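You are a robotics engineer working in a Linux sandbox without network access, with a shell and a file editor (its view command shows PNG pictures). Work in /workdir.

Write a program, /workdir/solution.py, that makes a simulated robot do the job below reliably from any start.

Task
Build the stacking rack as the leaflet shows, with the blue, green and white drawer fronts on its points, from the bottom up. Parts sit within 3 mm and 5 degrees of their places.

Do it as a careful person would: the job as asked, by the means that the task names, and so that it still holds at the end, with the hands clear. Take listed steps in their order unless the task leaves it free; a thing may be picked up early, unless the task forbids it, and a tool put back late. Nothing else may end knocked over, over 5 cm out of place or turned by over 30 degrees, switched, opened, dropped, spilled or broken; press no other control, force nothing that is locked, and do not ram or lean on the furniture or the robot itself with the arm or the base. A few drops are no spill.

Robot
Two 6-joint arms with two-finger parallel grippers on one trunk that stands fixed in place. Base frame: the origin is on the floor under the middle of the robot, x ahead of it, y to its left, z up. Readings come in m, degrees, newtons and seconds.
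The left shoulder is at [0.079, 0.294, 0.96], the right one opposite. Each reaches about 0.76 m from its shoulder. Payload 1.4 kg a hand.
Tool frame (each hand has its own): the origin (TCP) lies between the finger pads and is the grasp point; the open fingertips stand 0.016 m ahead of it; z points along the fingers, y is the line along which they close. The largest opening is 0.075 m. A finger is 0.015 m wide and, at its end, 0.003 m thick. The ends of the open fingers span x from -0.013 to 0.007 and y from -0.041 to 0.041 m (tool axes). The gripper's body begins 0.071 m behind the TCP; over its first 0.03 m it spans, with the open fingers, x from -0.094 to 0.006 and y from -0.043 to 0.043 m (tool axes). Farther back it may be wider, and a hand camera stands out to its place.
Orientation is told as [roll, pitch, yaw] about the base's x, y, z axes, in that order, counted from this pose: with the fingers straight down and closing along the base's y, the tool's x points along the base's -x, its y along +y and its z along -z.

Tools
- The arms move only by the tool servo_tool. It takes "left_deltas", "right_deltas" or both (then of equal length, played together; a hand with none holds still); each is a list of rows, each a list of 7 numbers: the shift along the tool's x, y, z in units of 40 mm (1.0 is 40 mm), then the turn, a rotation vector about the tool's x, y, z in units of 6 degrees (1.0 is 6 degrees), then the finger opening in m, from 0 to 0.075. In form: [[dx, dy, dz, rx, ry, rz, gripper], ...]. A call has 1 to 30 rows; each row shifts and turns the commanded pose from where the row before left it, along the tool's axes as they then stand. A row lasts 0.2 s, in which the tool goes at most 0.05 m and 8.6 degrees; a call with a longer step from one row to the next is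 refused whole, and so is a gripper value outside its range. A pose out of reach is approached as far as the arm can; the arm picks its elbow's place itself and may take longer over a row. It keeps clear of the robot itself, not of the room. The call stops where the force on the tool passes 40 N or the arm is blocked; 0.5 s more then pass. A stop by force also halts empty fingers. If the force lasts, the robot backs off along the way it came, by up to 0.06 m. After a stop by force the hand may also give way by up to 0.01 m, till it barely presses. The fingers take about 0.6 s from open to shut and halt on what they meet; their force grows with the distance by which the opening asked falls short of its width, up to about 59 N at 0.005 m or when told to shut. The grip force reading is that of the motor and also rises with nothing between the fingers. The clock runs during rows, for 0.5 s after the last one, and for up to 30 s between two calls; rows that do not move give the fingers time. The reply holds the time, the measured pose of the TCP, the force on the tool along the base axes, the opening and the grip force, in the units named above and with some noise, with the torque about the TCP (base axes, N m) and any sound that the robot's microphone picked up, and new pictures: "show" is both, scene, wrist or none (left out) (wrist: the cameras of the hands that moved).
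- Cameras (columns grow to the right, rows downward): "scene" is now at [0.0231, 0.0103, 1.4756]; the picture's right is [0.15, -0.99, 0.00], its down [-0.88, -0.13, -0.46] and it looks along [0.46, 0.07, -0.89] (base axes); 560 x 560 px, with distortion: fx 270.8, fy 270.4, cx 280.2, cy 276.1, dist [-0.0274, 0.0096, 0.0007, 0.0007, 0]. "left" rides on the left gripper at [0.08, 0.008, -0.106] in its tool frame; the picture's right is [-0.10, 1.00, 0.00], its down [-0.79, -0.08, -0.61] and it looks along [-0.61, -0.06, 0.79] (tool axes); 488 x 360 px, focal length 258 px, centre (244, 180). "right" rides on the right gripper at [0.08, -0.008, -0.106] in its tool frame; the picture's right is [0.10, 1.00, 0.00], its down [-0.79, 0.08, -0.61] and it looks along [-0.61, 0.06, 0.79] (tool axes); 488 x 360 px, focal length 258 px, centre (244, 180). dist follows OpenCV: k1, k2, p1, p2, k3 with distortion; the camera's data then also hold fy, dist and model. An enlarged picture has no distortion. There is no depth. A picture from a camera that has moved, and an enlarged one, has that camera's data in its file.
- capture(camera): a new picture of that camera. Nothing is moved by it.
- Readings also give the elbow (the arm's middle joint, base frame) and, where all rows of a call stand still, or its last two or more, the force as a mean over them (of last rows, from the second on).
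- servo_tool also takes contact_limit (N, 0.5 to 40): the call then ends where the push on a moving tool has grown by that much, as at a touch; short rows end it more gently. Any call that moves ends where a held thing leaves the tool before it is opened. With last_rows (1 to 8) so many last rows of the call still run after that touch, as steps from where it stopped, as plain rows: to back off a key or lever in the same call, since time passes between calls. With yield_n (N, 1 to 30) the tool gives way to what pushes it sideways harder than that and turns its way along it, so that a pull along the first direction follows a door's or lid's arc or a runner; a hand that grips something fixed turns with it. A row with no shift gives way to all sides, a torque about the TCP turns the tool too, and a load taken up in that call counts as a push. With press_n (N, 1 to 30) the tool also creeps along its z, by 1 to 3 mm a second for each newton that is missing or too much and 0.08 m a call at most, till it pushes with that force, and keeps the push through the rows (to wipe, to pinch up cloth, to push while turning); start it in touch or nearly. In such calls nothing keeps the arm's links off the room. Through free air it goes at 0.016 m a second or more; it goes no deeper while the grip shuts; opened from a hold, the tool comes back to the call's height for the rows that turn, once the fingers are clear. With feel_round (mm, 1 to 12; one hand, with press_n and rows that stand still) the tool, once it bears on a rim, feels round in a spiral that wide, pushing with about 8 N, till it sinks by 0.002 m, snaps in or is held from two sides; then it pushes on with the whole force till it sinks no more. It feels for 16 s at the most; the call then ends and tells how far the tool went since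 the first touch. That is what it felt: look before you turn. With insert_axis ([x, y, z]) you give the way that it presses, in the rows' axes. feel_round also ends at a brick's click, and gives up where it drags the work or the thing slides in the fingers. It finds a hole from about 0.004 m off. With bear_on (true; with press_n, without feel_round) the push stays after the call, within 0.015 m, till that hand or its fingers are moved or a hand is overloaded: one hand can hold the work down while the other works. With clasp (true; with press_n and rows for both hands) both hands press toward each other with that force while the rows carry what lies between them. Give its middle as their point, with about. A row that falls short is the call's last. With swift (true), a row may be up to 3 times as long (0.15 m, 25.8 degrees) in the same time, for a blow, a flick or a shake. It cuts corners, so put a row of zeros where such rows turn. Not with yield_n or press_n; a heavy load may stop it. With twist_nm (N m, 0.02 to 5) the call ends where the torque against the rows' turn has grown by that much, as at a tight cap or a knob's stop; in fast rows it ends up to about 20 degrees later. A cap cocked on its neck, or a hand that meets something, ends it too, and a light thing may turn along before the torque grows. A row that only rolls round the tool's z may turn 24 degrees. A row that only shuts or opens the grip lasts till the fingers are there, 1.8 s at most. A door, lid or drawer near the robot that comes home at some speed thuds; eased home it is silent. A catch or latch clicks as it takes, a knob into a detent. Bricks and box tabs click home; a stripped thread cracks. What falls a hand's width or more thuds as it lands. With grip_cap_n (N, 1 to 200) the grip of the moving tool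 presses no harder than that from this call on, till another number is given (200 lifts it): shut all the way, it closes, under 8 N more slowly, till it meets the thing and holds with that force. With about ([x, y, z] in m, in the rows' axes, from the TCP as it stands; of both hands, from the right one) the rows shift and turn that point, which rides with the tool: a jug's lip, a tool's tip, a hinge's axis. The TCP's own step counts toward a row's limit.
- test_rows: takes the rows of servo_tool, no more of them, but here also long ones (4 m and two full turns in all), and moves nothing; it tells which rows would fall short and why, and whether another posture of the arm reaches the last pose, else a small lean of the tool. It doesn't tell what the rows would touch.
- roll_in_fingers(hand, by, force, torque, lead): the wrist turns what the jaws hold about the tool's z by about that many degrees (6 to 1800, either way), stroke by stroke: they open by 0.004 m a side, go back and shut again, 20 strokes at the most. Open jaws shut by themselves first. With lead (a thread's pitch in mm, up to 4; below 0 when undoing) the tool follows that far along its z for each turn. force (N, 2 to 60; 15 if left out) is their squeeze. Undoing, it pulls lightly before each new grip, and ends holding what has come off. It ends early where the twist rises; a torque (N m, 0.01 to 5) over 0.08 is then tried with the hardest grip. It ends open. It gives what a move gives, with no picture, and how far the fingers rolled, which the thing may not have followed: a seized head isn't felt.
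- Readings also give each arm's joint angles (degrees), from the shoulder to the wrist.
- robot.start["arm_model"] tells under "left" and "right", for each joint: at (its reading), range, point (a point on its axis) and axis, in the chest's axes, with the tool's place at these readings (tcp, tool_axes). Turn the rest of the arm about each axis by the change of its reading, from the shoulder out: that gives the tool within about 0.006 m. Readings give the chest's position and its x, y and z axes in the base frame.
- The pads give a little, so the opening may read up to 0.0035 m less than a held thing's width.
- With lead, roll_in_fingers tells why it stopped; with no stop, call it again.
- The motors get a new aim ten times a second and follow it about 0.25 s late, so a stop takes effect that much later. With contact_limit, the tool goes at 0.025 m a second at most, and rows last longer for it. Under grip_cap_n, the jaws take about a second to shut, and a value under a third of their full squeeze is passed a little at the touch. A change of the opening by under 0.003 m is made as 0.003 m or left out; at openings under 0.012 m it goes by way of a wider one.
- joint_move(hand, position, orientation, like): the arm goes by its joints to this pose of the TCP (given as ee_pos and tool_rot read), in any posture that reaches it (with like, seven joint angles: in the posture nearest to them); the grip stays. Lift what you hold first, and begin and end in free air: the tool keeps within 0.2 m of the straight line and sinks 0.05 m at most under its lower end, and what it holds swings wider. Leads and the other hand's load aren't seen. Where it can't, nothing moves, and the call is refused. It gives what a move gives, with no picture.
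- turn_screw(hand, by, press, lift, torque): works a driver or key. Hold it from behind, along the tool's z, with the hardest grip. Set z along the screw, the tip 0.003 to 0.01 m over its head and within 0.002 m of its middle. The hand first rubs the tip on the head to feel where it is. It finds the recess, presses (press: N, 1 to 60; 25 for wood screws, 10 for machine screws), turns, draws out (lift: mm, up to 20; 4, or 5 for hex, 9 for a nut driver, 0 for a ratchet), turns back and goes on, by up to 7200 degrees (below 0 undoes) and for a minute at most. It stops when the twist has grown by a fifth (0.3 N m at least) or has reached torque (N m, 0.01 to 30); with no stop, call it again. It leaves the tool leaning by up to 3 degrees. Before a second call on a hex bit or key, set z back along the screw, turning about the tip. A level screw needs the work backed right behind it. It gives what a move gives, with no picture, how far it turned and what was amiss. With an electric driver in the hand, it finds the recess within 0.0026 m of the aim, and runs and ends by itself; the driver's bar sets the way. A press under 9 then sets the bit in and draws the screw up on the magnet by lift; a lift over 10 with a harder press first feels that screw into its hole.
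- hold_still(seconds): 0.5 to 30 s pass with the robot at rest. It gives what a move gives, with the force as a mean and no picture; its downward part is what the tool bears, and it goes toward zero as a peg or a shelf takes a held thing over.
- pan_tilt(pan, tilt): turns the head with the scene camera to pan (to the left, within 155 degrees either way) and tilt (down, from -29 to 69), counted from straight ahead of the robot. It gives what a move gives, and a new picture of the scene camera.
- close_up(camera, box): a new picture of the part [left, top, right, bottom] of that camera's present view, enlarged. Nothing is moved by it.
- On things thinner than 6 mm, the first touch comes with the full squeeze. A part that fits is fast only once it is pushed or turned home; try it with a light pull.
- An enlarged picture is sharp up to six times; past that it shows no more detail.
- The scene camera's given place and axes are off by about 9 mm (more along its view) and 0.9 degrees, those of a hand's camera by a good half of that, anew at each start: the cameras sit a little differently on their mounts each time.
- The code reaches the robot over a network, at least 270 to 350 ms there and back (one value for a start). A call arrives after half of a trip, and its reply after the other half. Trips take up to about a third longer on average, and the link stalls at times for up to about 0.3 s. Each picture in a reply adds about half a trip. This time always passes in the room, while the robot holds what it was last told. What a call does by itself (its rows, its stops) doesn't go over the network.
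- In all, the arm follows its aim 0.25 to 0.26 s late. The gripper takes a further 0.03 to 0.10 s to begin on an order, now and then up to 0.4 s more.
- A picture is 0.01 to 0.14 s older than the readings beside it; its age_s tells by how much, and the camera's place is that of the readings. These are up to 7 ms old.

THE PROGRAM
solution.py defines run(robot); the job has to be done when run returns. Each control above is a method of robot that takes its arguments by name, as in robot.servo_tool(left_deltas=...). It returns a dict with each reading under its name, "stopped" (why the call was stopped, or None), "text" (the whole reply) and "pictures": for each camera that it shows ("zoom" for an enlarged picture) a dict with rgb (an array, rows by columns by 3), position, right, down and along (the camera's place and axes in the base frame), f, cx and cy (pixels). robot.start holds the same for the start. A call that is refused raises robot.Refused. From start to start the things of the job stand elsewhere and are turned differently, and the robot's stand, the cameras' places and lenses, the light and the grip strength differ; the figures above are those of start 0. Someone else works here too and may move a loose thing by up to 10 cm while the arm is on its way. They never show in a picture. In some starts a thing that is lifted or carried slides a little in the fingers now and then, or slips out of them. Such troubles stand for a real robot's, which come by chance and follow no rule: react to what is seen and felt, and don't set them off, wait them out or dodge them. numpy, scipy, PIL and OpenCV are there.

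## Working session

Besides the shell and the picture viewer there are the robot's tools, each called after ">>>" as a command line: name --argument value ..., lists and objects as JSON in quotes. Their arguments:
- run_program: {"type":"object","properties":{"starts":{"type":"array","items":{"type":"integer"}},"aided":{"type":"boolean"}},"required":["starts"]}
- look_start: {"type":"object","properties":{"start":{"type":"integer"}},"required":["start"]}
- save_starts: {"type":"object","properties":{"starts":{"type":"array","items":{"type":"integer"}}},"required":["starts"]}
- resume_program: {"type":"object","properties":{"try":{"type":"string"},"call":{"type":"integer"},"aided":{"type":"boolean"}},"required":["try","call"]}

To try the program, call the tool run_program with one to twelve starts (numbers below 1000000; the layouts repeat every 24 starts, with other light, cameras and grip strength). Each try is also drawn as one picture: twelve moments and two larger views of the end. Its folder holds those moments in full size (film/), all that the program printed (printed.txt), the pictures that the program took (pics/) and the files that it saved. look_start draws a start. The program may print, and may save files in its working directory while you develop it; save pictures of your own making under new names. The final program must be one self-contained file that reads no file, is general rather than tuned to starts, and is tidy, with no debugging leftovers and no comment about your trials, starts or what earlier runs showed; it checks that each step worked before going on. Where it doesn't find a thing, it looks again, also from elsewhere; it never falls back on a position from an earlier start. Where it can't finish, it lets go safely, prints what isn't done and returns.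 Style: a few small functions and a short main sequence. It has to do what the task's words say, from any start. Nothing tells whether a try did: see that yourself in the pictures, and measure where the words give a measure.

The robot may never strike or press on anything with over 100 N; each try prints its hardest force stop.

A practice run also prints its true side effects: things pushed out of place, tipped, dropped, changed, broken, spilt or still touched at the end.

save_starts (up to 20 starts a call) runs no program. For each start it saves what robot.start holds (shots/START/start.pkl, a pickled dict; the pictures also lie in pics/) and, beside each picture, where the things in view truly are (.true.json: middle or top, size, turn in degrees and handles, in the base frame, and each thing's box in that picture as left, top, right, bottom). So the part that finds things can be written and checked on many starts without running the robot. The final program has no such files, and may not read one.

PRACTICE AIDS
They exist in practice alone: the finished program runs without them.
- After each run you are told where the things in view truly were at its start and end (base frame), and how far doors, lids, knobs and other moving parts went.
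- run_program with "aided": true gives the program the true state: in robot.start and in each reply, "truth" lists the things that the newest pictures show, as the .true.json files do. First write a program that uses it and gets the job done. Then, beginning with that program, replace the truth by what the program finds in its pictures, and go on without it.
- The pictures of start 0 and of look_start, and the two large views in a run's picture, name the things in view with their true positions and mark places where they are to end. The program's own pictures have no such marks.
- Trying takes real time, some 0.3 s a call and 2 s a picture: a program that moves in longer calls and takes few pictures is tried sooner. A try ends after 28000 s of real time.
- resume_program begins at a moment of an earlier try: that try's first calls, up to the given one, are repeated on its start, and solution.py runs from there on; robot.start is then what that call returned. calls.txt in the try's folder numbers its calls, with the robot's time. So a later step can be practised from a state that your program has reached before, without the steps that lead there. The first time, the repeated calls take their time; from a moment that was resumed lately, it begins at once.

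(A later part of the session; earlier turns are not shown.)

```bash
cd /workdir && ls && ls src dev runs && wc -l src/*.py && cat src/a_geometry.py src/b_shapes.py src/c_filter.py
```

```text
dev
pics
runs
shots
solution.py
src
start0
v
dev:
base_exp.py
build.py
cal1.py
cal2.py
cal3.py
cal4.py
fit0.py
fric.py
hooks.py
jt.py
kin.py
lib.py
meas.py
meas2.py
mont.py
ortho.py
plot.py
replay.py
stiff.py
t1.py
t2.py
x1.py
x2.py
x3.py

runs:
002_start1
003_start0
004_start0
005_start0
006_start24
006_start25
006_start26
006_start27
006_start28
006_start29
006_start30
006_start31
006_start32
006_start33
006_start34
006_start35
007_start2
007_start7
008_start2
009_start1
009_start7
010_start1
011_start50
011_start57
012_start50
013_start48
013_start55

src:
a_geometry.py
b_shapes.py
c_filter.py
d_vision.py
e_world.py
f_survey.py
g_arm.py
h_plan.py
i_hands.py
j_job.py
  130 src/a_geometry.py
   75 src/b_shapes.py
  123 src/c_filter.py
  123 src/d_vision.py
   87 src/e_world.py
  124 src/f_survey.py
  199 src/g_arm.py
   82 src/h_plan.py
  120 src/i_hands.py
   51 src/j_job.py
 1114 total
"""Builds the stacking rack: rails, drawer fronts, posts and ties, in the leaflet's order.

One Kalman filter holds the poses of the parts, the cameras' places and the arms' errors, and is
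fed by matching the parts' edges in the pictures. A planner picks grips, resting places and paths
that are in reach and clear of everything, and each move is checked by sight.
"""
import functools
import itertools

import cv2
import numpy as np
from scipy.ndimage import gaussian_filter1d
from scipy.spatial.transform import Rotation

cv2.setNumThreads(1)
MM, DEG = 0.001, np.pi / 180
X, Y, Z = np.eye(3)


class Trouble(Exception):
    """A step did not work."""


# ---------------------------------------------------------------- poses

def shift(x=0.0, y=0.0, z=0.0):
    x, y, z = np.broadcast_arrays(x, y, z)
    pose = np.tile(np.eye(4), x.shape + (1, 1))
    pose[..., 0, 3], pose[..., 1, 3], pose[..., 2, 3] = x, y, z
    return pose


def turn(axis, angle):
    """Rotation about the x (0), y (1) or z (2) axis."""
    i, j = (axis + 1) % 3, (axis + 2) % 3
    pose = np.tile(np.eye(4), np.shape(angle) + (1, 1))
    pose[..., i, i] = pose[..., j, j] = np.cos(angle)
    pose[..., j, i] = np.sin(angle)
    pose[..., i, j] = -pose[..., j, i]
    return pose


def from_step(step):
    """The pose that a shift and a rotation vector stand for."""
    pose = shift(*step[:3])
    pose[:3, :3] = Rotation.from_rotvec(np.array(step[3:])).as_matrix()
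    return pose


def to_step(pose):
    return np.r_[pose[:3, 3], Rotation.from_matrix(pose[:3, :3]).as_rotvec()]


def invert(pose):
    return np.linalg.inv(pose)


def apply(pose, points):
    return points @ np.swapaxes(pose[..., :3, :3], -1, -2) + pose[..., None, :3, 3]


def adjoint(pose):
    """Carries a small motion from the pose's own axes to its parent's."""
    out = np.zeros((6, 6))
    out[:3, :3] = out[3:, 3:] = pose[:3, :3]
    out[:3, 3:] = np.cross(pose[:3, 3], pose[:3, :3].T).T
    return out


def norm(vectors):
    return np.sqrt(np.einsum('...i,...i', vectors, vectors))


def unit(vectors):
    return vectors / np.maximum(norm(vectors), 1e-12)[..., None]


def spread(x, y, z, rx, ry, rz):
    """Covariance of a pose, from deviations in mm and degrees."""
    return np.diag(np.r_[np.array([x, y, z]) * MM, np.array([rx, ry, rz]) * DEG] ** 2)


# ---------------------------------------------------------------- kinematics

class Linkage:
    """An arm's ideal geometry: base turn, three pitch joints, side tilt and roll."""

    def __init__(self, model, chest):
        hub, shoulder, _, elbow, wrist, side, _ = np.array(model['point']) + chest
        axes, at = np.array(model['axis']), np.array(model['at']) * DEG
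        self.hub = np.r_[hub[:2], shoulder[2]]
        self.neck = norm(shoulder - self.hub)
        self.upper, self.fore = norm(elbow - shoulder), norm(wrist - elbow)
        self.bend = at[3] - np.arccos(unit(elbow - shoulder) @ unit(wrist - elbow))
        centre = side - axes[5] * (axes[5] @ (side - wrist))
        self.drop = norm(centre - wrist)
        self.hand = np.array(model['tool_axes']) @ (np.array(model['tcp']) + chest - centre)
        ranges = np.array(model['range'])[[0, 1, 3, 4, 5, 6]] * DEG
        ranges[0], ranges[2, 0], ranges[4] = (-2.0, 2.0), self.bend, ranges[4] - np.pi / 2
        self.low, self.high = ranges.T

    def frames(self, q):
        """The six joints' frames and the tool's, for any array of joint angles."""
        q = np.moveaxis(q, -1, 0)
        return list(itertools.accumulate([
            shift(*self.hub) @ turn(2, q[0]), shift(self.neck) @ turn(1, q[1]),
            shift(z=self.upper) @ turn(1, q[2] - self.bend), shift(z=self.fore) @ turn(1, q[3] + self.bend),
            shift(z=self.drop) @ turn(0, q[4]), turn(2, q[5]), shift(*self.hand)], np.matmul))

    def forward(self, q):
        return self.frames(q)[-1]

    def screws(self, q):
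        """The motion of the tool that each joint causes, one column a joint."""
        return np.array([adjoint(f)[:, 3 + a] for f, a in zip(self.frames(q), (2, 1, 1, 1, 0, 2))]).T

    def inverse(self, pose):
        """Joint angles with the elbow up; a pose too far away gives a straight elbow."""
        rot = pose[..., :3, :3]
        x, y, z = np.moveaxis(pose[..., :3, 3] - rot @ self.hand - self.hub, -1, 0)
        heading = np.arctan2(y, x)
        c, s = np.cos(heading), np.sin(heading)
        across = c[..., None] * rot[..., 1, :] - s[..., None] * rot[..., 0, :]
        pitch = np.arctan2(c * rot[..., 0, 2] + s * rot[..., 1, 2], rot[..., 2, 2]) % (2 * np.pi)
        out, up = np.hypot(x, y) - self.neck - self.drop * np.sin(pitch), z - self.drop * np.cos(pitch)
        elbow = np.arccos(np.clip((out ** 2 + up ** 2 - self.upper ** 2 - self.fore ** 2)
                                  / (2 * self.upper * self.fore), -1, 1))
        lean = np.arctan2(out, up) - np.arctan2(self.fore * np.sin(elbow), self.upper + self.fore * np.cos(elbow))
        return np.stack([heading, lean, elbow + self.bend, pitch - lean - elbow - self.bend,
                         np.arcsin(np.clip(-across[..., 2], -1, 1)), np.arctan2(across[..., 0], across[..., 1])], -1)


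# ---------------------------------------------------------------- the parts' shapes (mm)
# An edge is sampled in rows of: point, tangent, the normals of its two faces, and a radius that
# is not zero only for the outline of a barrel, whose place depends on the view.
# A solid is a row of: centre, half sizes, and the radius that rounds it as seen from above.

def edge_line(a, b, normal_a, normal_b, radius=0.0):
    count = max(2, int(norm(np.subtract(b, a)) / 4))
    points = np.linspace(a, b, count + 2)[1:-1]
    rest = np.r_[unit(np.subtract(b, a)), normal_a, normal_b, radius * MM]
    return np.c_[points * MM, np.tile(rest, (count, 1))]


def frustum_edges(foot, top):
    """The edges between two four-cornered outlines that run anticlockwise."""
    foot, top = np.array(foot, float), np.array(top, float)
    sides = unit(np.cross(np.roll(foot, -1, 0) - foot, top - foot))
    return [edge for i in range(4) for edge in (edge_line(foot[i - 1], foot[i], -Z, sides[i - 1]),
                                                edge_line(top[i - 1], top[i], Z, sides[i - 1]),
                                                edge_line(foot[i], top[i], sides[i - 1], sides[i]))]


def slab_edges(length, width, height):
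    corners = np.array([[1, 1, 0], [-1, 1, 0], [-1, -1, 0], [1, -1, 0]]) * [length / 2, width / 2, 0]
    return frustum_edges(corners, corners + height * Z)


def ring_edge(x, y, z, radius, slope_a, slope_b):
    """A circle between two faces; a slope is the angle of a face's normal above the horizon."""
    angles = np.linspace(0, 2 * np.pi, int(8 + 1.6 * radius), endpoint=False)
    out = np.c_[np.cos(angles), np.sin(angles), 0 * angles]
    normals = [out * np.cos(slope * DEG) + Z * np.sin(slope * DEG) for slope in (slope_a, slope_b)]
    return np.c_[(out * radius + [x, y, z]) * MM, np.cross(Z, out), normals[0], normals[1], 0 * angles]


def barrel_edges(x, y, low, high, radius):
    return [edge_line((x, y, low), (x, y, high), 0 * Z, 0 * Z, side * radius) for side in (-1, 1)]


def pin_edges(x, y, low, high):
    return [*barrel_edges(x, y, low, high - 2, 5), ring_edge(x, y, high - 1.7, 5, 0, 45),
            ring_edge(x, y, high, 3.3, 90, 90)]


def point_edges(x):
    corners = np.array([X, Y, -X, -Y])
    return frustum_edges(7.7 * corners + [x, 0, 10], 1.7 * corners + [x, 0, 22])


def hole_edges(x):
    return [ring_edge(x, 0, 10, 5.4, 90, 90), ring_edge(x, 0, 0, 5.4, -90, -90)]


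def slab(length, width, height):
    return [0, 0, height / 2, length / 2, width / 2, height / 2, 0]


def rod(x, y, low, high, radius):
    return [x, y, (low + high) / 2, 0, 0, (high - low) / 2, radius]


PINS = [(x, y) for x in (-85, 85) for y in (-64, 64)]
SHAPES = {
    'base': ([slab(230, 176, 18), *(rod(x, y, 18, 48, 5) for x, y in PINS)],
             [*slab_edges(230, 176, 18), *(edge for x, y in PINS for edge in pin_edges(x, y, 18, 48))]),
    'rail': ([slab(158, 26, 10), rod(-28, 0, 10, 22, 5), rod(28, 0, 10, 22, 5)],
             [*slab_edges(158, 26, 10), *hole_edges(-64), *hole_edges(64), *point_edges(-28), *point_edges(28)]),
    'tie': ([slab(200, 25, 10)], [*slab_edges(200, 25, 10), *hole_edges(-85), *hole_edges(85)]),
    'post': ([rod(0, 0, 0, 62, 11), rod(0, 0, 62, 90, 5)],
             [*barrel_edges(0, 0, 0, 62, 11), ring_edge(0, 0, 0, 11, -90, 0), ring_edge(0, 0, 19, 11, 0, 0),
              ring_edge(0, 0, 62, 11, 0, 90), *pin_edges(0, 0, 62, 90)]),
    'front': ([slab(240, 90, 18), rod(0, 0, 18, 42, 11)],
              [*slab_edges(240, 90, 18), *barrel_edges(0, 0, 29, 39, 11), ring_edge(0, 0, 41, 10.3, 30, 90)]),
}


# ---------------------------------------------------------------- what is known, and how well

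class Belief:
    """The shared covariance of all unknowns; each unknown owns six numbers of it."""

    def __init__(self):
        self.cov = np.zeros((0, 0))
        self.unknowns = []

    def add(self, unknown, cov):
        unknown.belief, unknown.slot = self, slice(len(self.cov), len(self.cov) + 6)
        self.unknowns.append(unknown)
        self.cov = np.pad(self.cov, (0, 6))
        self.loosen(unknown, cov)

    def loosen(self, unknown, cov, keep=1.0):
        """Keeps a share of what was known of the unknown, and adds doubt."""
        self.cov[unknown.slot] *= keep
        self.cov[:, unknown.slot] *= keep
        self.cov[unknown.slot, unknown.slot] += cov

    def fuse(self, jacobian, information, pull):
        cross = self.cov @ jacobian.T
        gain = cross @ np.linalg.inv(np.eye(6) + information @ jacobian @ cross)
        self.cov -= gain @ information @ cross.T
        self.cov = (self.cov + self.cov.T) / 2
        for unknown in self.unknowns:
            unknown.correct(gain[unknown.slot] @ pull)


class Angles:
    """Six unknown joint errors."""

    def __init__(self, belief, cov):
        self.value = np.zeros(6)
        belief.add(self, cov)

    def correct(self, step):
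        self.value = self.value + step


class Frame:
    """An unknown pose, given in its parent's axes."""

    def __init__(self, belief, parent, local, cov):
        self.parent, self.local = parent, local
        belief.add(self, cov)

    def correct(self, step):
        if step.any():
            self.local = self.local @ from_step(step)

    def pose(self):
        return self.parent.pose() @ self.local if self.parent else self.local

    def jacobian(self):
        """How the unknowns move this frame."""
        out = self.parent.jacobian() if self.parent else np.zeros((6, len(self.belief.cov)))
        out[:, self.slot] += adjoint(self.pose())
        return out

    def carry(self, cov, axes):
        """A covariance that is given at another pose, in this frame's own terms."""
        move = adjoint(invert(self.pose()) @ axes)
        return move @ cov @ move.T

    def attach(self, parent, pose, cov, axes):
        self.parent, self.local = parent, invert(parent.pose()) @ pose
        self.belief.loosen(self, self.carry(cov, axes), keep=0.0)


class Part(Frame):
    """A part of the rack. It is loose on the table, held by an arm, or fitted on the base."""

    def __init__(self, table, name):
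        super().__init__(table.belief, table, np.eye(4), np.zeros((6, 6)))
        self.name, self.kind = name, name.split()[-1]
        solids, edges = SHAPES[self.kind]
        self.solids, self.edges = np.array(solids) * MM, np.concatenate(edges)
        self.found = False


class Solids:
    """The solids of some parts, at their poses."""

    def __init__(self, placed):
        placed = list(placed)
        self.poses = np.array([pose @ shift(*row[:3]) for part, pose in placed for row in part.solids]).reshape(-1, 4, 4)
        self.sizes = np.array([row[3:] for part, _ in placed for row in part.solids]).reshape(-1, 4)

    def distance(self, points, limit):
        """Signed distance from each point to the nearest solid, up to the limit."""
        flat = points.reshape(-1, 3)
        best = np.full(len(flat), limit)
        for pose, size in zip(self.poses, self.sizes):
            reach = np.abs(pose[:3, :3]) @ (size[:3] + size[3] * (X + Y)) + limit
            near = np.flatnonzero(np.abs(flat[:, 2] - pose[2, 3]) < reach[2])
            near = near[(np.abs(flat[near, :2] - pose[:2, 3]) < reach[:2]).all(1)]
            if len(near):
                x, y, z = (np.abs((flat[near] - pose[:3, 3]) @ pose[:3, :3]) - size[:3]).T
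                best[near] = np.minimum(best[near], corner_distance(corner_distance(x, y) - size[3], z))
        return best.reshape(points.shape[:-1])

    def hide(self, eye, points):
        """Which points lie behind a solid, as seen from the eye."""
        hidden = np.zeros(len(points), bool)
        for pose, size in zip(self.poses, self.sizes):
            start, rays = (eye - pose[:3, 3]) @ pose[:3, :3], (points - eye) @ pose[:3, :3] + 1e-12
            half = size[:3] + size[3] * (X + Y) - 0.8 * MM
            a, b = (-half - start) / rays, (half - start) / rays
            enter, leave = np.minimum(a, b).max(1).clip(0), np.maximum(a, b).min(1).clip(None, 1)
            hit = enter < leave
            if size[3] and hit.any():
                nearest = np.clip(-(rays[:, :2] @ start[:2]) / norm(rays[:, :2]) ** 2, enter, leave)
                hit &= norm(start[:2] + nearest[:, None] * rays[:, :2]) < half[0]
            hidden |= hit
        return hidden


def corner_distance(a, b):
    return np.hypot(np.maximum(a, 0), np.maximum(b, 0)) + np.minimum(np.maximum(a, b), 0)
```

```bash
cd /workdir && cat src/d_vision.py src/e_world.py
```

```text
# ---------------------------------------------------------------- matching edges

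class View:
    """A pinhole picture and the frame of the camera that took it."""

    def __init__(self, picture, camera):
        self.rgb, self.camera, self.f = np.ascontiguousarray(picture['rgb']), camera, picture['f']
        self.centre = np.array([picture['cx'], picture['cy']]) - 0.5
        self.size = np.array(self.rgb.shape[1::-1])
        mix = np.array([[1, 1, 1], [3, 0, -3], [-2, 4, -2]], np.float32) / (3 * np.median(self.rgb[::4, ::4]))
        self.colour = cv2.transform(self.rgb.astype(np.float32), mix.astype(np.float32))
        self.faint, self.gaps = self.find_edges()

    def find_edges(self):
        """The contrast that counts as an edge, and for eight directions the way to the nearest one."""
        smooth = cv2.GaussianBlur(self.colour, (0, 0), 0.8)
        dx, dy = (cv2.Sobel(smooth, -1, *order, scale=1 / 8) for order in ((1, 0), (0, 1)))
        xx, yy, xy = (np.einsum('ijk,ijk->ij', a, b) for a, b in ((dx, dx), (dy, dy), (dx, dy)))
        strength, angle = np.sqrt(xx + yy), np.arctan2(2 * xy, xx - yy) / 2
        faint = max(0.012, 2.2 * float(np.percentile(strength[::3, ::3][strength[::3, ::3] > 0], 35)))
        gradient = [(np.minimum(strength / faint, 200) * 100 * f(angle)).astype(np.int16) for f in (np.cos, np.sin)]
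        ridge = cv2.Canny(*gradient, 100, 160, L2gradient=True) > 0
        gaps = []
        for direction in np.arange(8) * np.pi / 8:
            along = ridge.copy()
            along[ridge] = np.abs(np.cos(angle[ridge] - direction)) > 0.92
            gap = cv2.distanceTransform((~along).astype(np.uint8), cv2.DIST_L2, 3)
            gaps.append(np.minimum(4 * gap, 255).astype(np.uint8))
        return faint, np.array(gaps)

    def project(self, local):
        """Pixels of points that are given in the camera's axes."""
        return local[..., :2] / np.maximum(local[..., 2:], 1e-3) * self.f + self.centre

    def shows(self, pixels, border=4):
        return ((pixels > border) & (pixels < self.size - 1 - border)).all(-1)

    def outline(self, part, pose, solids, balls):
        """Points and tangents, in the part's axes, of its edges that this view should show."""
        eye = self.camera.pose()
        points, tangents, normal_a, normal_b, radius = np.split(part.edges, [3, 6, 9, 12], 1)
        sight = (invert(pose) @ eye)[:3, 3] - points
        points = points + radius * unit(np.cross(tangents, sight))
        widths = np.array([(n * sight).sum(1) for n in (normal_a, normal_b)]) * self.f * 10 * MM / norm(sight) ** 2
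        keep = ((widths.max(0) > 2) | (radius[:, 0] != 0)) & ~((widths > 0.4) & (widths < 2)).any(0)
        keep &= norm(np.cross(tangents, unit(sight))) > 0.3
        world = apply(pose, points)
        keep &= self.shows(self.project(apply(invert(eye), world)))
        keep[keep] = ~solids.hide(eye[:3, 3], world[keep])
        if keep.any() and len(balls):
            rays, offsets = world[keep] - eye[:3, 3], balls[:, :3] - eye[:3, 3]
            nearest = np.clip(rays @ offsets.T / norm(rays)[:, None] ** 2, 0, 1)
            keep[keep] = (norm(nearest[..., None] * rays[:, None] - offsets) > balls[:, 3] + 2 * MM).all(1)
        return points[keep], tangents[keep]

    def linearise(self, pose, points, tangents):
        """Pixels, edge normals, and how a small motion of the pose moves the pixels."""
        relative = invert(self.camera.pose()) @ pose
        local = apply(relative, points)
        lens = np.zeros((len(points), 2, 3))
        lens[:, 0, 0] = lens[:, 1, 1] = 1
        lens[:, :, 2] = -local[:, :2] / local[:, 2:]
        lens = lens * (self.f / local[:, 2, None, None]) @ relative[:3, :3]
        normals = unit(np.einsum('ijk,ik->ij', lens, tangents))[:, ::-1] * [1, -1]
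        return self.project(local), normals, np.concatenate([lens, np.cross(points[:, None], lens)], 2)

    def search(self, pose, points, tangents, cov):
        """The motion of the pose, within the covariance, that best lays the points on edges."""
        every = 1 + len(points) // 120
        pixels, normals, slopes = self.linearise(pose, points[::every], tangents[::every])
        root = np.linalg.cholesky(cov + 1e-14 * np.eye(6))
        slopes = slopes @ root
        gram = np.einsum('ijk,ijl->kl', slopes, slopes) / len(slopes)
        reach = np.sqrt(np.trace(gram))
        if reach < 1.0:
            return np.zeros(6)
        directions = np.round(np.arctan2(normals[:, 1], normals[:, 0]) / np.pi * 8).astype(int) % 8
        random = np.random.default_rng(0)
        tries = random.standard_normal((int(np.clip(200 * reach, 300, 3000)), 6)) * 1.2
        tries[0] = 0
        for blur in np.geomspace(max(reach / 3, 1.2), 1.0, 2 + int(1.5 * np.log2(reach))):
            moved = (pixels + 0.5).astype(np.float32) + (tries @ slopes.reshape(-1, 6).T).reshape(len(tries), -1, 2)
            u, v = (np.clip(moved[..., i], 0, self.size[i] - 1).astype(np.int32) for i in (0, 1))
            closeness = np.exp(-0.5 * (np.arange(256) / 4 / blur) ** 2)
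            scores = closeness[self.gaps[directions, v, u]].mean(1) - 0.004 * norm(tries) ** 2
            best = tries[np.argsort(-scores)[:20]]
            scatter = np.linalg.cholesky(np.linalg.inv(4 * np.eye(6) + 4 * gram / blur ** 2))
            tries = np.r_[best, np.repeat(best, 20, 0) + random.standard_normal((400, 6)) @ scatter.T]
        return root @ best[0]

    def nearest_edges(self, pixels, normals, reach):
        """For each pixel, the way along its normal to the best edge; NaN where there is none."""
        steps = np.arange(-reach - 2.5, reach + 2.6, 0.5)
        spots = (pixels[:, None, None] + steps[:, None, None] * normals[:, None, None]
                 + np.array([-1.2, 0, 1.2])[:, None] * (normals[:, ::-1] * [1, -1])[:, None, None])
        spots = spots.reshape(len(pixels), -1, 2).astype(np.float32)
        profile = cv2.remap(self.colour, spots, None, cv2.INTER_LINEAR, borderMode=cv2.BORDER_REPLICATE)
        profile = profile.reshape(len(pixels), len(steps), 3, 3).mean(2)
        slope = 2 * norm(gaussian_filter1d(profile, 1.4, axis=1, order=1))
        before, here, after = slope[:, :-2], slope[:, 1:-1], slope[:, 2:]
        peaks = (here > before) & (here >= after) & (here > self.faint) & (np.abs(steps[1:-1]) <= reach)
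        ways = steps[1:-1] + 0.25 * (before - after) / np.minimum(before - 2 * here + after, -1e-9)
        best = (peaks * here * np.exp(-(steps[1:-1] / reach) ** 2)).argmax(1)
        return np.where(peaks.any(1), ways[np.arange(len(pixels)), best], np.nan)

    def fit(self, pose, points, tangents, cov, search_cov):
        """Fits the pose to the picture: the share of points on edges, the motion, and its evidence."""
        step = self.search(pose, points, tangents, search_cov)
        for reach, tolerance in ((3, 1.0), (2, 0.6), (2, 0.5)):
            pixels, normals, slopes = self.linearise(pose @ from_step(step), points, tangents)
            misses = self.nearest_edges(pixels, normals, reach)
            matched = np.isfinite(misses)
            slopes = np.einsum('ij,ijk->ik', normals, slopes)[matched]
            wanted = misses[matched] + slopes @ step
            noise = (0.25 ** 2 + (norm(slopes[:, :3]) * 0.15 * MM) ** 2) * max(3, matched.sum() / 12)
            for _ in range(3):
                weights = 1 / noise / (1 + ((wanted - slopes @ step) / tolerance) ** 2)
                information, pull = (slopes.T * weights) @ slopes, (slopes.T * weights) @ wanted
                step = cov @ np.linalg.solve(np.eye(6) + information @ cov, pull)
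        share = np.exp(-0.5 * (wanted - slopes @ step) ** 2).sum() / len(points)
        return share, step, information, pull


# ---------------------------------------------------------------- the table and what is on it

FRONTS = ['blue front', 'green front', 'white front']
STOCK = ['base', *FRONTS, *['tie'] * 2, *['rail'] * 6, *['post'] * 8]
NO_BALLS = np.zeros((0, 4))
CELL = 3 * MM
GRID = np.stack(np.meshgrid(np.arange(0.12, 1.05, CELL), np.arange(-0.75, 1.1, CELL), indexing='ij'), -1)


def cells(points):
    """Index of the grid cells under the points."""
    index = np.round((points[..., :2] - GRID[0, 0]) / CELL).astype(int)
    return tuple(np.moveaxis(np.clip(index, 0, np.array(GRID.shape[:2]) - 1), -1, 0))


class World:
    """The parts, and the work of keeping their poses in step with the pictures."""

    def __init__(self):
        self.belief = Belief()
        self.table = Frame(self.belief, None, shift(z=0.74), spread(0, 0, 10, 0, 0, 0))
        self.parts = [Part(self.table, name) for name in STOCK]
        self.base = self.parts[0]
        self.inland = self.leeway = np.ones(GRID.shape[:2], np.float32)

    def known(self, *but):
        return [part for part in self.parts if part.found and part not in but]

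    def loose(self, *but):
        return [part for part in self.known(self.base, *but) if part.parent is self.table]

    def solids(self, *but):
        return Solids((part, part.pose()) for part in self.known(*but))

    def clearance(self, balls, solids):
        """The gap around each ball: to the table, to the solids, and to tall strange things."""
        centres, radii = balls[..., :3], balls[..., 3]
        height = centres[..., 2] - self.table.pose()[2, 3]
        strange = np.hypot(self.leeway[cells(centres)] - 8 * MM, np.maximum(height - 0.35, 0))
        return np.minimum(np.minimum(height, strange), solids.distance(centres, 0.07)) - radii

    def relation(self, view, part):
        """Jacobian and covariance of the part's pose as the camera sees it."""
        jacobian = adjoint(invert(part.pose())) @ (part.jacobian() - view.camera.jacobian())
        return jacobian, jacobian @ self.belief.cov @ jacobian.T

    def register(self, view, outlines):
        """Aligns the camera roughly with all the given parts at once."""
        lead = max(outlines, key=lambda part: len(outlines[part][0]))
        moves = {part: invert(lead.pose()) @ part.pose() for part in outlines}
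        points = np.concatenate([apply(moves[part], outlines[part][0]) for part in outlines])
        tangents = np.concatenate([outlines[part][1] @ moves[part][:3, :3].T for part in outlines])
        jacobian, cov = self.relation(view, lead)
        slopes = view.linearise(lead.pose(), points, tangents)[2]
        gram = np.einsum('ijk,ijl->kl', slopes, slopes) / len(slopes)
        if np.trace(gram @ cov) > 4 ** 2:
            self.belief.fuse(jacobian, gram, gram @ view.search(lead.pose(), points, tangents, cov))

    def align(self, view, part, outline, doubt=None, near=False):
        """Fits one part; with a doubt, it is also sought farther off. Gives the share that matched."""
        jacobian, cov = self.relation(view, part)
        share, _, information, pull = view.fit(part.pose(), *outline, cov, spread(2, 2, 2, 1, 1, 1) if near else cov)
        if doubt is not None:
            wide = view.fit(part.pose(), *outline, cov + doubt, cov + doubt)
            if wide[0] > max(share + 0.12, 0.45):
                self.belief.loosen(part, doubt)
                share, _, information, pull = wide
        if share > 0.4:
            self.belief.fuse(jacobian, information, pull)
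        return share

    def observe(self, view, balls=NO_BALLS, doubts=(), limit=0.5):
        """Updates everything from one picture. Gives each part in sight its matched share and size."""
        def outlines(parts):
            solids = self.solids()
            drawn = {part: view.outline(part, part.pose(), solids, balls) for part in parts}
            return {part: outline for part, outline in drawn.items() if len(outline[0]) >= 14}

        near = [part for part in self.known() if norm((part.pose() - view.camera.pose())[:3, 3]) < limit]
        resting = outlines(part for part in near if part.parent in (self.table, self.base))
        if resting:
            self.register(view, resting)
        seen = outlines(near)
        order = sorted(seen, key=lambda part: (part in doubts, -len(seen[part][0])))
        return {part: (self.align(view, part, seen[part], dict(doubts).get(part)), len(seen[part][0])) for part in order}
```

```bash
cd /workdir && cat src/f_survey.py src/g_arm.py
```

```text
# ---------------------------------------------------------------- finding things from above

WOOD, STEEL = (0.55, -0.07, 0.05), (0.45, -0.45, -0.01)
# Tint against the table (light, red over blue, green); length, width and height of that face; poses.
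LOOKS = {
    'base': [(WOOD, (230, 176, 18), [np.eye(4)])],
    'blue front': [((-0.05, -0.89, -0.03), (240, 90, 18), [np.eye(4)])],
    'green front': [((0.52, -0.38, 0.10), (240, 90, 18), [np.eye(4)])],
    'white front': [((0.90, -0.42, 0.01), (240, 90, 18), [np.eye(4)])],
    'tie': [((0.28, 0.40, -0.16), (200, 25, 10), [np.eye(4)])],
    'rail': [(WOOD, (158, 26, 10), [np.eye(4)])],
    'post': [(STEEL, (20, 20, 62), [np.eye(4)])],
}


def top_view(view, height):
    """The picture laid on a level plane, as tints against the table; NaN outside the picture."""
    local = apply(invert(view.camera.pose()), np.dstack([GRID, np.full(GRID.shape[:2], height)]).reshape(-1, 3))
    pixels = view.project(local).reshape(GRID.shape).astype(np.float32)
    light = np.log(cv2.remap(cv2.GaussianBlur(view.rgb, (0, 0), 0.8), pixels, None, cv2.INTER_LINEAR) + np.float32(1))
    tints = light @ np.array([[1 / 3, 1, -0.5], [1 / 3, 0, 1], [1 / 3, -1, -0.5]], np.float32)
    tints[~view.shows(pixels)] = np.nan
    middle = tints[(np.abs(GRID - [0.55, 0.15]) < [0.25, 0.55]).all(-1)]
    return tints - np.nanmedian(middle[middle[:, 1] >= np.nanpercentile(middle[:, 1], 25)], 0)


def likeness(tints, tint):
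    return np.nan_to_num(np.exp(-0.5 * norm((tints - np.float32(tint)) / np.float32([0.2, 0.15, 0.06])) ** 4 / 2))


def patches(likely, length, width):
    """Places and headings at which a patch of that size stands out, the clearest first."""
    half = np.array([length, width]) * MM / 2 / CELL
    steps = np.arange(-int(norm(half + 3)), int(norm(half + 3)) + 1)
    offsets = np.stack(np.meshgrid(steps, steps, indexing='ij'), -1)
    best, headings = np.zeros_like(likely), np.zeros_like(likely)
    for heading in np.arange(0, 180, 4 if length > width else 180) * DEG:
        beyond = np.abs(offsets @ turn(2, heading)[:2, :2]) - half
        beyond = beyond.max(-1) if length > width else norm(offsets) - half[0]
        inside, rim = beyond < 0, (beyond > 0.8) & (beyond < 3)
        score = cv2.filter2D(likely, -1, (inside / inside.sum() - rim / rim.sum()).astype(np.float32))
        headings[score > best] = heading
        best = np.maximum(best, score)
    while best.max() > 0.3:
        cell = np.unravel_index(best.argmax(), best.shape)
        place = shift(*GRID[cell]) @ turn(2, headings[cell])
        yield place
        best[(np.abs((GRID - GRID[cell]) @ place[:2, :2]) < np.maximum(half * CELL * 0.8, 0.012)).all(-1)] = 0


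def detect(world, view, name, balls=NO_BALLS):
    """Seeks the missing parts of that name by their colour, and takes those whose edges fit."""
    missing = [part for part in world.parts if part.name == name and not part.found]
    for tint, (length, width, height), rests in LOOKS[name]:
        if not missing:
            return
        top = world.table.pose()[2, 3]
        likely = likeness(top_view(view, top + height * MM), tint) * (world.inland > 0) * (world.leeway > 0)
        for place in itertools.islice(patches(likely, length, width), 24):
            part, solids, place = missing[0], world.solids(), world.table.pose() @ place
            if solids.distance(apply(place, np.array([[0, 0, 4 * MM]])), 0.1)[0] < 0:
                continue
            fits = [try_pose(world, view, part, place, rest, balls) for rest in rests]
            share, pose = max(fits, key=lambda fit: fit[0])
            if share > 0.55:
                part.attach(world.table, pose, spread(20, 20, 0.1, 0.05, 0.05, 5), place)
                missing.pop(0).found = True
                world.align(view, part, view.outline(part, pose, world.solids(), balls), near=True)
                if not missing:
                    return


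def try_pose(world, view, part, place, rest, balls):
    """How well the part fits at about that place, and where exactly."""
    pose = place @ rest
    part.attach(world.table, pose, spread(4, 4, 0.1, 0.05, 0.05, 3), place)
    solids = Solids((other, other.pose()) for other in [part, *world.known()])
    outline = view.outline(part, pose, solids, balls)
    if len(outline[0]) < 30:
        return 0.0, pose
    cov = part.carry(spread(4, 4, 0.1, 0.05, 0.05, 3), place)
    share, step = view.fit(pose, *outline, world.relation(view, part)[1], cov)[:2]
    step = adjoint(rest) @ step
    return share, place @ shift(*step[:2]) @ turn(2, step[5]) @ rest


def map_table(world, view):
    """Maps how far each spot is from the table's edges and from tall things that are not parts."""
    top = world.table.pose()[2, 3]
    light, red, green = np.moveaxis(np.nan_to_num(top_view(view, top), nan=9), -1, 0)
    bare = (np.abs(light + 0.1) < 0.45) & (np.abs(red) < 0.2) & (np.abs(green) < 0.08)
    points = np.dstack([GRID, np.full(GRID.shape[:2], top + MM)]).reshape(-1, 3)
    covered = world.solids().hide(view.camera.pose()[:3, 3], points).reshape(bare.shape)
    usual = bare | (cv2.dilate(covered.astype(np.uint8), np.ones((7, 7))) > 0)
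    wide = cv2.morphologyEx(cv2.medianBlur(usual.astype(np.uint8), 5), cv2.MORPH_OPEN, np.ones((25, 25)))
    labels = cv2.connectedComponents(wide)[1]
    wide = (labels == labels[cells(world.base.pose()[:3, 3])]).astype(np.uint8)
    corners = cv2.boxPoints(cv2.minAreaRect(cv2.findNonZero(wide))).round().astype(np.int32)
    table = cv2.fillConvexPoly(np.zeros_like(wide), corners, 1) & np.maximum.accumulate(wide)
    strange = cv2.morphologyEx(cv2.medianBlur(table & ~usual, 5), cv2.MORPH_OPEN, np.ones((13, 13)))
    world.inland = cv2.distanceTransform(table, cv2.DIST_L2, 5) * CELL
    world.leeway = cv2.distanceTransform(1 - strange, cv2.DIST_L2, 5).clip(0, 100) * CELL


def head_view(robot, world, camera=None):
    """One sharp picture of the table, pieced together from enlarged pictures of the head camera."""
    tiles = [robot.close_up(camera='scene', box=[u, v, u + 190, v + 190])['pictures']['zoom']
             for v in (90, 275) for u in (0, 185, 370)]
    f, middle = tiles[1]['f'], np.array([900.0, 600.0])
    rgb = np.zeros((1200, 1800, 3), np.uint8)
    for tile in tiles:
        scale = f / tile['f']
        warp = np.c_[scale * np.eye(2), middle - 0.5 - scale * (np.array([tile['cx'], tile['cy']]) - 0.5)]
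        cv2.warpAffine(tile['rgb'], warp, rgb.shape[1::-1], rgb, cv2.INTER_LINEAR, cv2.BORDER_TRANSPARENT)
    camera = camera or Frame(world.belief, None, camera_pose(tiles[1]), spread(9, 9, 15, 1, 1, 1))
    return View(dict(rgb=rgb, f=f, cx=middle[0], cy=middle[1]), camera)


def camera_pose(picture):
    pose = shift(*picture['position'])
    pose[:3, :3] = Rotation.from_matrix(np.stack([picture[key] for key in ('right', 'down', 'along')], 1)).as_matrix()
    return pose


# ---------------------------------------------------------------- the arms

STIFFNESS = np.array([80, 80, 80, 10, 10, 10.0])            # N m a radian
SHAKE = np.outer([0.8, -0.62, 0.46, -0.32, 0.2, -0.1, 0], [1, 0, 0, 0, 1, 1]) * DEG  # frees joints from friction
DRIFT = np.diag((np.array([0.15, 0.15, 0.2, 0.25, 0.25, 0.25]) * DEG) ** 2)
WEIGHTS = {'front': 2.6, 'post': 0.6, 'rail': 0.25, 'tie': 0.3, 'base': 0.0}  # N


def ball_row(a, b, radius):
    """Balls that fill the space between two centres (mm)."""
    count = 1 + int(np.ceil(norm(np.subtract(b, a)) / (1.4 * radius)))
    return np.c_[np.linspace(a, b, count), np.full(count, radius)] * MM


FINGER = np.concatenate([ball_row((6.5 - r, r, z), (back + r, r, z), r) for z, back, r in (
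    (14.3, -6.5, 1.7), (10.5, -10, 2.2), (5.5, -14, 2.9), (-1, -19, 3.7), (-9, -26, 4.9), (-19, -36, 6.5),
    (-32, -52, 9.5), (-50, -92, 14))])
HAND = np.concatenate([*(ball_row((-6, y, -77), (-85, y, -77), 14) for y in (-33, -11, 11, 33)),
                       ball_row((-44, 0, -110), (-44, 0, -175), 30), ball_row((-85, -15, -97), (-85, 15, -97), 15),
                       ball_row((-5, 0, -122), (65, 0, -122), 9), ball_row((86, -8, -122), (86, 8, -122), 15)])
LINKS = {2: ball_row((0, 0, 0), (0, 0, 252), 38),
         3: np.r_[ball_row((-45, 0, 74), (-80, 0, 74), 32), ball_row((-45, 0, 30), (-45, 0, 30), 35)]}


def place_balls(poses, balls):
    centres = apply(poses, balls[:, :3])
    return np.concatenate([centres, np.broadcast_to(balls[:, 3:], centres.shape[:-1] + (1,))], -1)


def hand_balls(opening):
    finger = FINGER + [0, opening / 2, 0, 0]
    return np.r_[finger, finger * [1, -1, 1, 1], HAND]


class Arm:
    """One arm: where its tool truly is, and how to bring it somewhere.

    Joint angles are those of the readings; poses are true ones.
    """

    def __init__(self, robot, world, side):
        self.robot, self.world, self.side, self.held = robot, world, side, None
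        belief, start = world.belief, robot.start
        self.linkage = Linkage(start['arm_model'][side], np.array(start['chest position']))
        self.root = Frame(belief, None, np.eye(4), spread(2, 2, 2, 0.1, 0.1, 0.1))
        self.offset, self.drift = Angles(belief, np.eye(6) * (2.5 * DEG) ** 2), Angles(belief, DRIFT)
        self.aim = self.reading(start)
        self.q, self.width = self.linkage.inverse(self.aim), start[side + '_grip_width']
        self.opening, self.lag = self.width, np.zeros(6)
        mount = invert(self.aim) @ camera_pose(start['pictures'][side])
        self.camera = Frame(belief, self, mount, spread(4, 4, 5, 0.7, 0.7, 0.7))
        self.home = np.array([90 if side == 'left' else -90, 0, 80, 80, 0, 0]) * DEG

    def reading(self, reply):
        pose = shift(*reply[self.side + '_ee_pos'])
        pose[:3, :3] = Rotation.from_euler('xyz', reply[self.side + '_tool_rot'], degrees=True).as_matrix()
        return pose @ turn(1, np.pi)

    def true(self, q):
        return q + self.offset.value + self.drift.value

    def pose(self, q=None):
        return self.root.pose() @ self.linkage.forward(self.true(self.q if q is None else q))

    def jacobian(self):
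        out = self.root.jacobian()
        out[:, self.offset.slot] = out[:, self.drift.slot] = adjoint(self.root.pose()) @ self.linkage.screws(self.true(self.q))
        return out

    def joints(self, poses):
        return self.linkage.inverse(invert(self.root.pose()) @ poses) - self.true(0)

    def room(self, q):
        """The angle that is left to the nearest joint limit, or to a nearly straight elbow."""
        straight = np.minimum(q, self.true(q))[..., 2] - self.linkage.bend - 10 * DEG
        return np.minimum(np.minimum(q - self.linkage.low, self.linkage.high - q).min(-1), straight)

    def allowed(self, q, margin):
        return np.clip(q, self.linkage.low + margin + 8 * DEG * np.eye(6)[2], self.linkage.high - margin)

    def balls(self, q, opening, load=NO_BALLS):
        """The space that the arm takes up, with a load that is given in the tool's axes."""
        frames = [self.root.pose() @ frame for frame in self.linkage.frames(self.true(q))]
        return np.concatenate([place_balls(frames[-1], np.r_[hand_balls(opening), load]),
                               *(place_balls(frames[link], balls) for link, balls in LINKS.items())], -2)

    def droop(self, q):
        """How far the held part's weight bends each joint."""
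        if not self.held:
            return np.zeros(6)
        force, centre = WEIGHTS[self.held.kind] * Z, (self.pose(q) @ self.held.local)[:3, 3]
        return self.linkage.screws(self.true(q)).T @ np.r_[force, np.cross(centre, force)] / STIFFNESS

    def drive(self, path, opening=None, rest=1, show=False):
        """Follows joint angles row by row, making up for lag and load. Gives the reply."""
        self.opening = self.opening if opening is None else opening
        rows = []
        for q in path:
            aim = self.linkage.forward(self.allowed(q + self.lag + self.droop(q), 0.3 * DEG))
            while norm(to_step(invert(self.aim) @ aim)) > 1e-6:
                step = to_step(invert(self.aim) @ aim)
                step /= np.ceil(max(norm(step[:3]) / 0.048, norm(step[3:]) / (8.3 * DEG)))
                rows.append([*(step[:3] / 0.04), *(step[3:] / (6 * DEG)), self.opening])
                self.aim = self.aim @ from_step(step)
        rows += [[0, 0, 0, 0, 0, 0, self.opening]] * max(rest, not rows)
        for first in range(0, len(rows), 30):
            deltas = {self.side + '_deltas': np.array(rows[first:first + 30], float).tolist()}
            reply = self.robot.servo_tool(**deltas, show='wrist' if show and first + 30 >= len(rows) else 'none')
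            self.sense(reply)
            if reply['stopped']:
                self.regain(reply)
                raise Trouble(f"the {self.side} arm was stopped: {reply['stopped']}")
        return reply

    def sense(self, reply):
        q = self.linkage.inverse(self.reading(reply))
        keep = np.exp(-np.abs(q - self.q).max() / (30 * DEG) - 0.01)
        self.drift.value *= keep
        self.world.belief.loosen(self.drift, (1 - keep ** 2) * DRIFT, keep)
        self.q, self.width = q, reply[self.side + '_grip_width']

    def regain(self, reply):
        """After a stop the robot's aim is unknown, so it is set to where the tool stands."""
        self.aim = self.reading(reply)
        self.sense(self.robot.joint_move(hand=self.side, position=reply[self.side + '_ee_pos'],
                                         orientation=reply[self.side + '_tool_rot']))

    def line(self, goal, step):
        """Joint angles that take the tool straight to the goal."""
        start = self.pose()
        way = to_step(invert(start) @ goal)
        count = int(np.ceil(max(norm(way[:3]) / step, norm(way[3:]) / (4 * DEG), 1e-6)))
        return self.joints(np.array([start @ from_step(way * (i + 1) / count) for i in range(count)]))

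    def sweep(self, a, b, step=0.035):
        """Joint angles that lead evenly from one posture to another."""
        poses = self.linkage.forward(np.linspace(a, b, 6))
        steps = np.array([to_step(invert(one) @ other) for one, other in zip(poses, poses[1:])])
        count = int(np.ceil(5 * max(norm(steps[:, :3]).max(), 0.3 * norm(steps[:, 3:]).max(), 1e-6) / step))
        return np.linspace(a, b, count + 1)[1:]

    def route(self, goal, opening):
        """A path to the goal's joint angles that keeps clear of everything."""
        solids, load = self.world.solids(self.held), NO_BALLS
        if self.held:
            load = apply(self.held.local, self.held.edges[::3, :3])
            load = np.c_[load, np.full(len(load), MM)]
        ends = self.pose(np.array([self.q, goal]))[:, :3, 3]

        @functools.cache
        def blocked(a, b):
            path = self.sweep(a, b, 0.015)
            away = norm(self.pose(path)[:, None, :3, 3] - ends).min(1)
            gaps = self.world.clearance(self.balls(path, opening, load), solids).min(1)
            return (gaps < np.minimum(0.022, 0.35 * away - 2 * MM)).any()

        def stations(q):
            out = turn(2, q[0])[:3, 0]
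            moves = [up * Z - back * out for up in (0, 0.03, 0.06, 0.1, 0.15, 0.21) for back in (0, 0.06, 0.14)]
            found = self.allowed(self.joints(shift(*np.transpose(moves)) @ self.pose(q)), 3 * DEG)
            return [(norm(move), other if move.any() else q) for move, other in zip(moves, found)]

        for (_, a), (_, b) in sorted(itertools.product(stations(self.q), stations(goal)), key=lambda ab: ab[0][0] + ab[1][0]):
            if not any(blocked(tuple(one), tuple(other)) for one, other in ((self.q, a), (b, goal), (a, b))):
                return np.concatenate([self.sweep(self.q, a), self.sweep(a, b), self.sweep(b, goal)])
        raise Trouble(f'the {self.side} arm has no clear path')

    def travel(self, goal, opening=None, show=False):
        widest = max(self.width, opening or 0)
        return self.drive(self.route(goal, widest), opening, rest=2, show=show)

    def hover(self, goal, learning):
        """Comes down on the goal from just above it, and learns by how much the joints lag."""
        down = self.joints(shift(z=np.linspace(8 * MM, 0, len(SHAKE))) @ goal)
        reply = self.drive(np.r_[self.line(shift(z=8 * MM) @ goal, 0.025), down + SHAKE], show=True)
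        self.lag = np.clip(self.lag + learning * (down[-1] - self.q), -3 * DEG, 3 * DEG)
        return reply

    def plumb(self, goal, start, end, step, show=False):
        """Moves upright between two heights over the goal."""
        heights = np.linspace(start, end, 1 + int(np.ceil(abs(end - start) / step)))[1:]
        return self.drive(self.joints(shift(z=heights) @ goal), show=show)

    def rise(self, height):
        """Goes straight up, slowly at first, as far as the joints allow."""
        heights = np.r_[3, 6, 10, 15, 21, 28, np.arange(40, 200, 15)] * MM
        path = self.joints(shift(z=heights[heights <= height + MM]) @ self.pose())
        return self.drive(self.allowed(path, 2 * DEG), rest=2, show=True)

    def grip(self, opening, show=False):
        return self.drive([], opening, rest=3, show=show)

    def look(self, reply, doubts=(), limit=0.5):
        """Brings the world up to date with the hand camera's picture in the reply."""
        view = View(reply['pictures'][self.side], self.camera)
        balls = place_balls(self.pose(), np.r_[hand_balls(self.width)[:2 * len(FINGER) + 24]])
        return self.world.observe(view, balls, doubts, limit)
```

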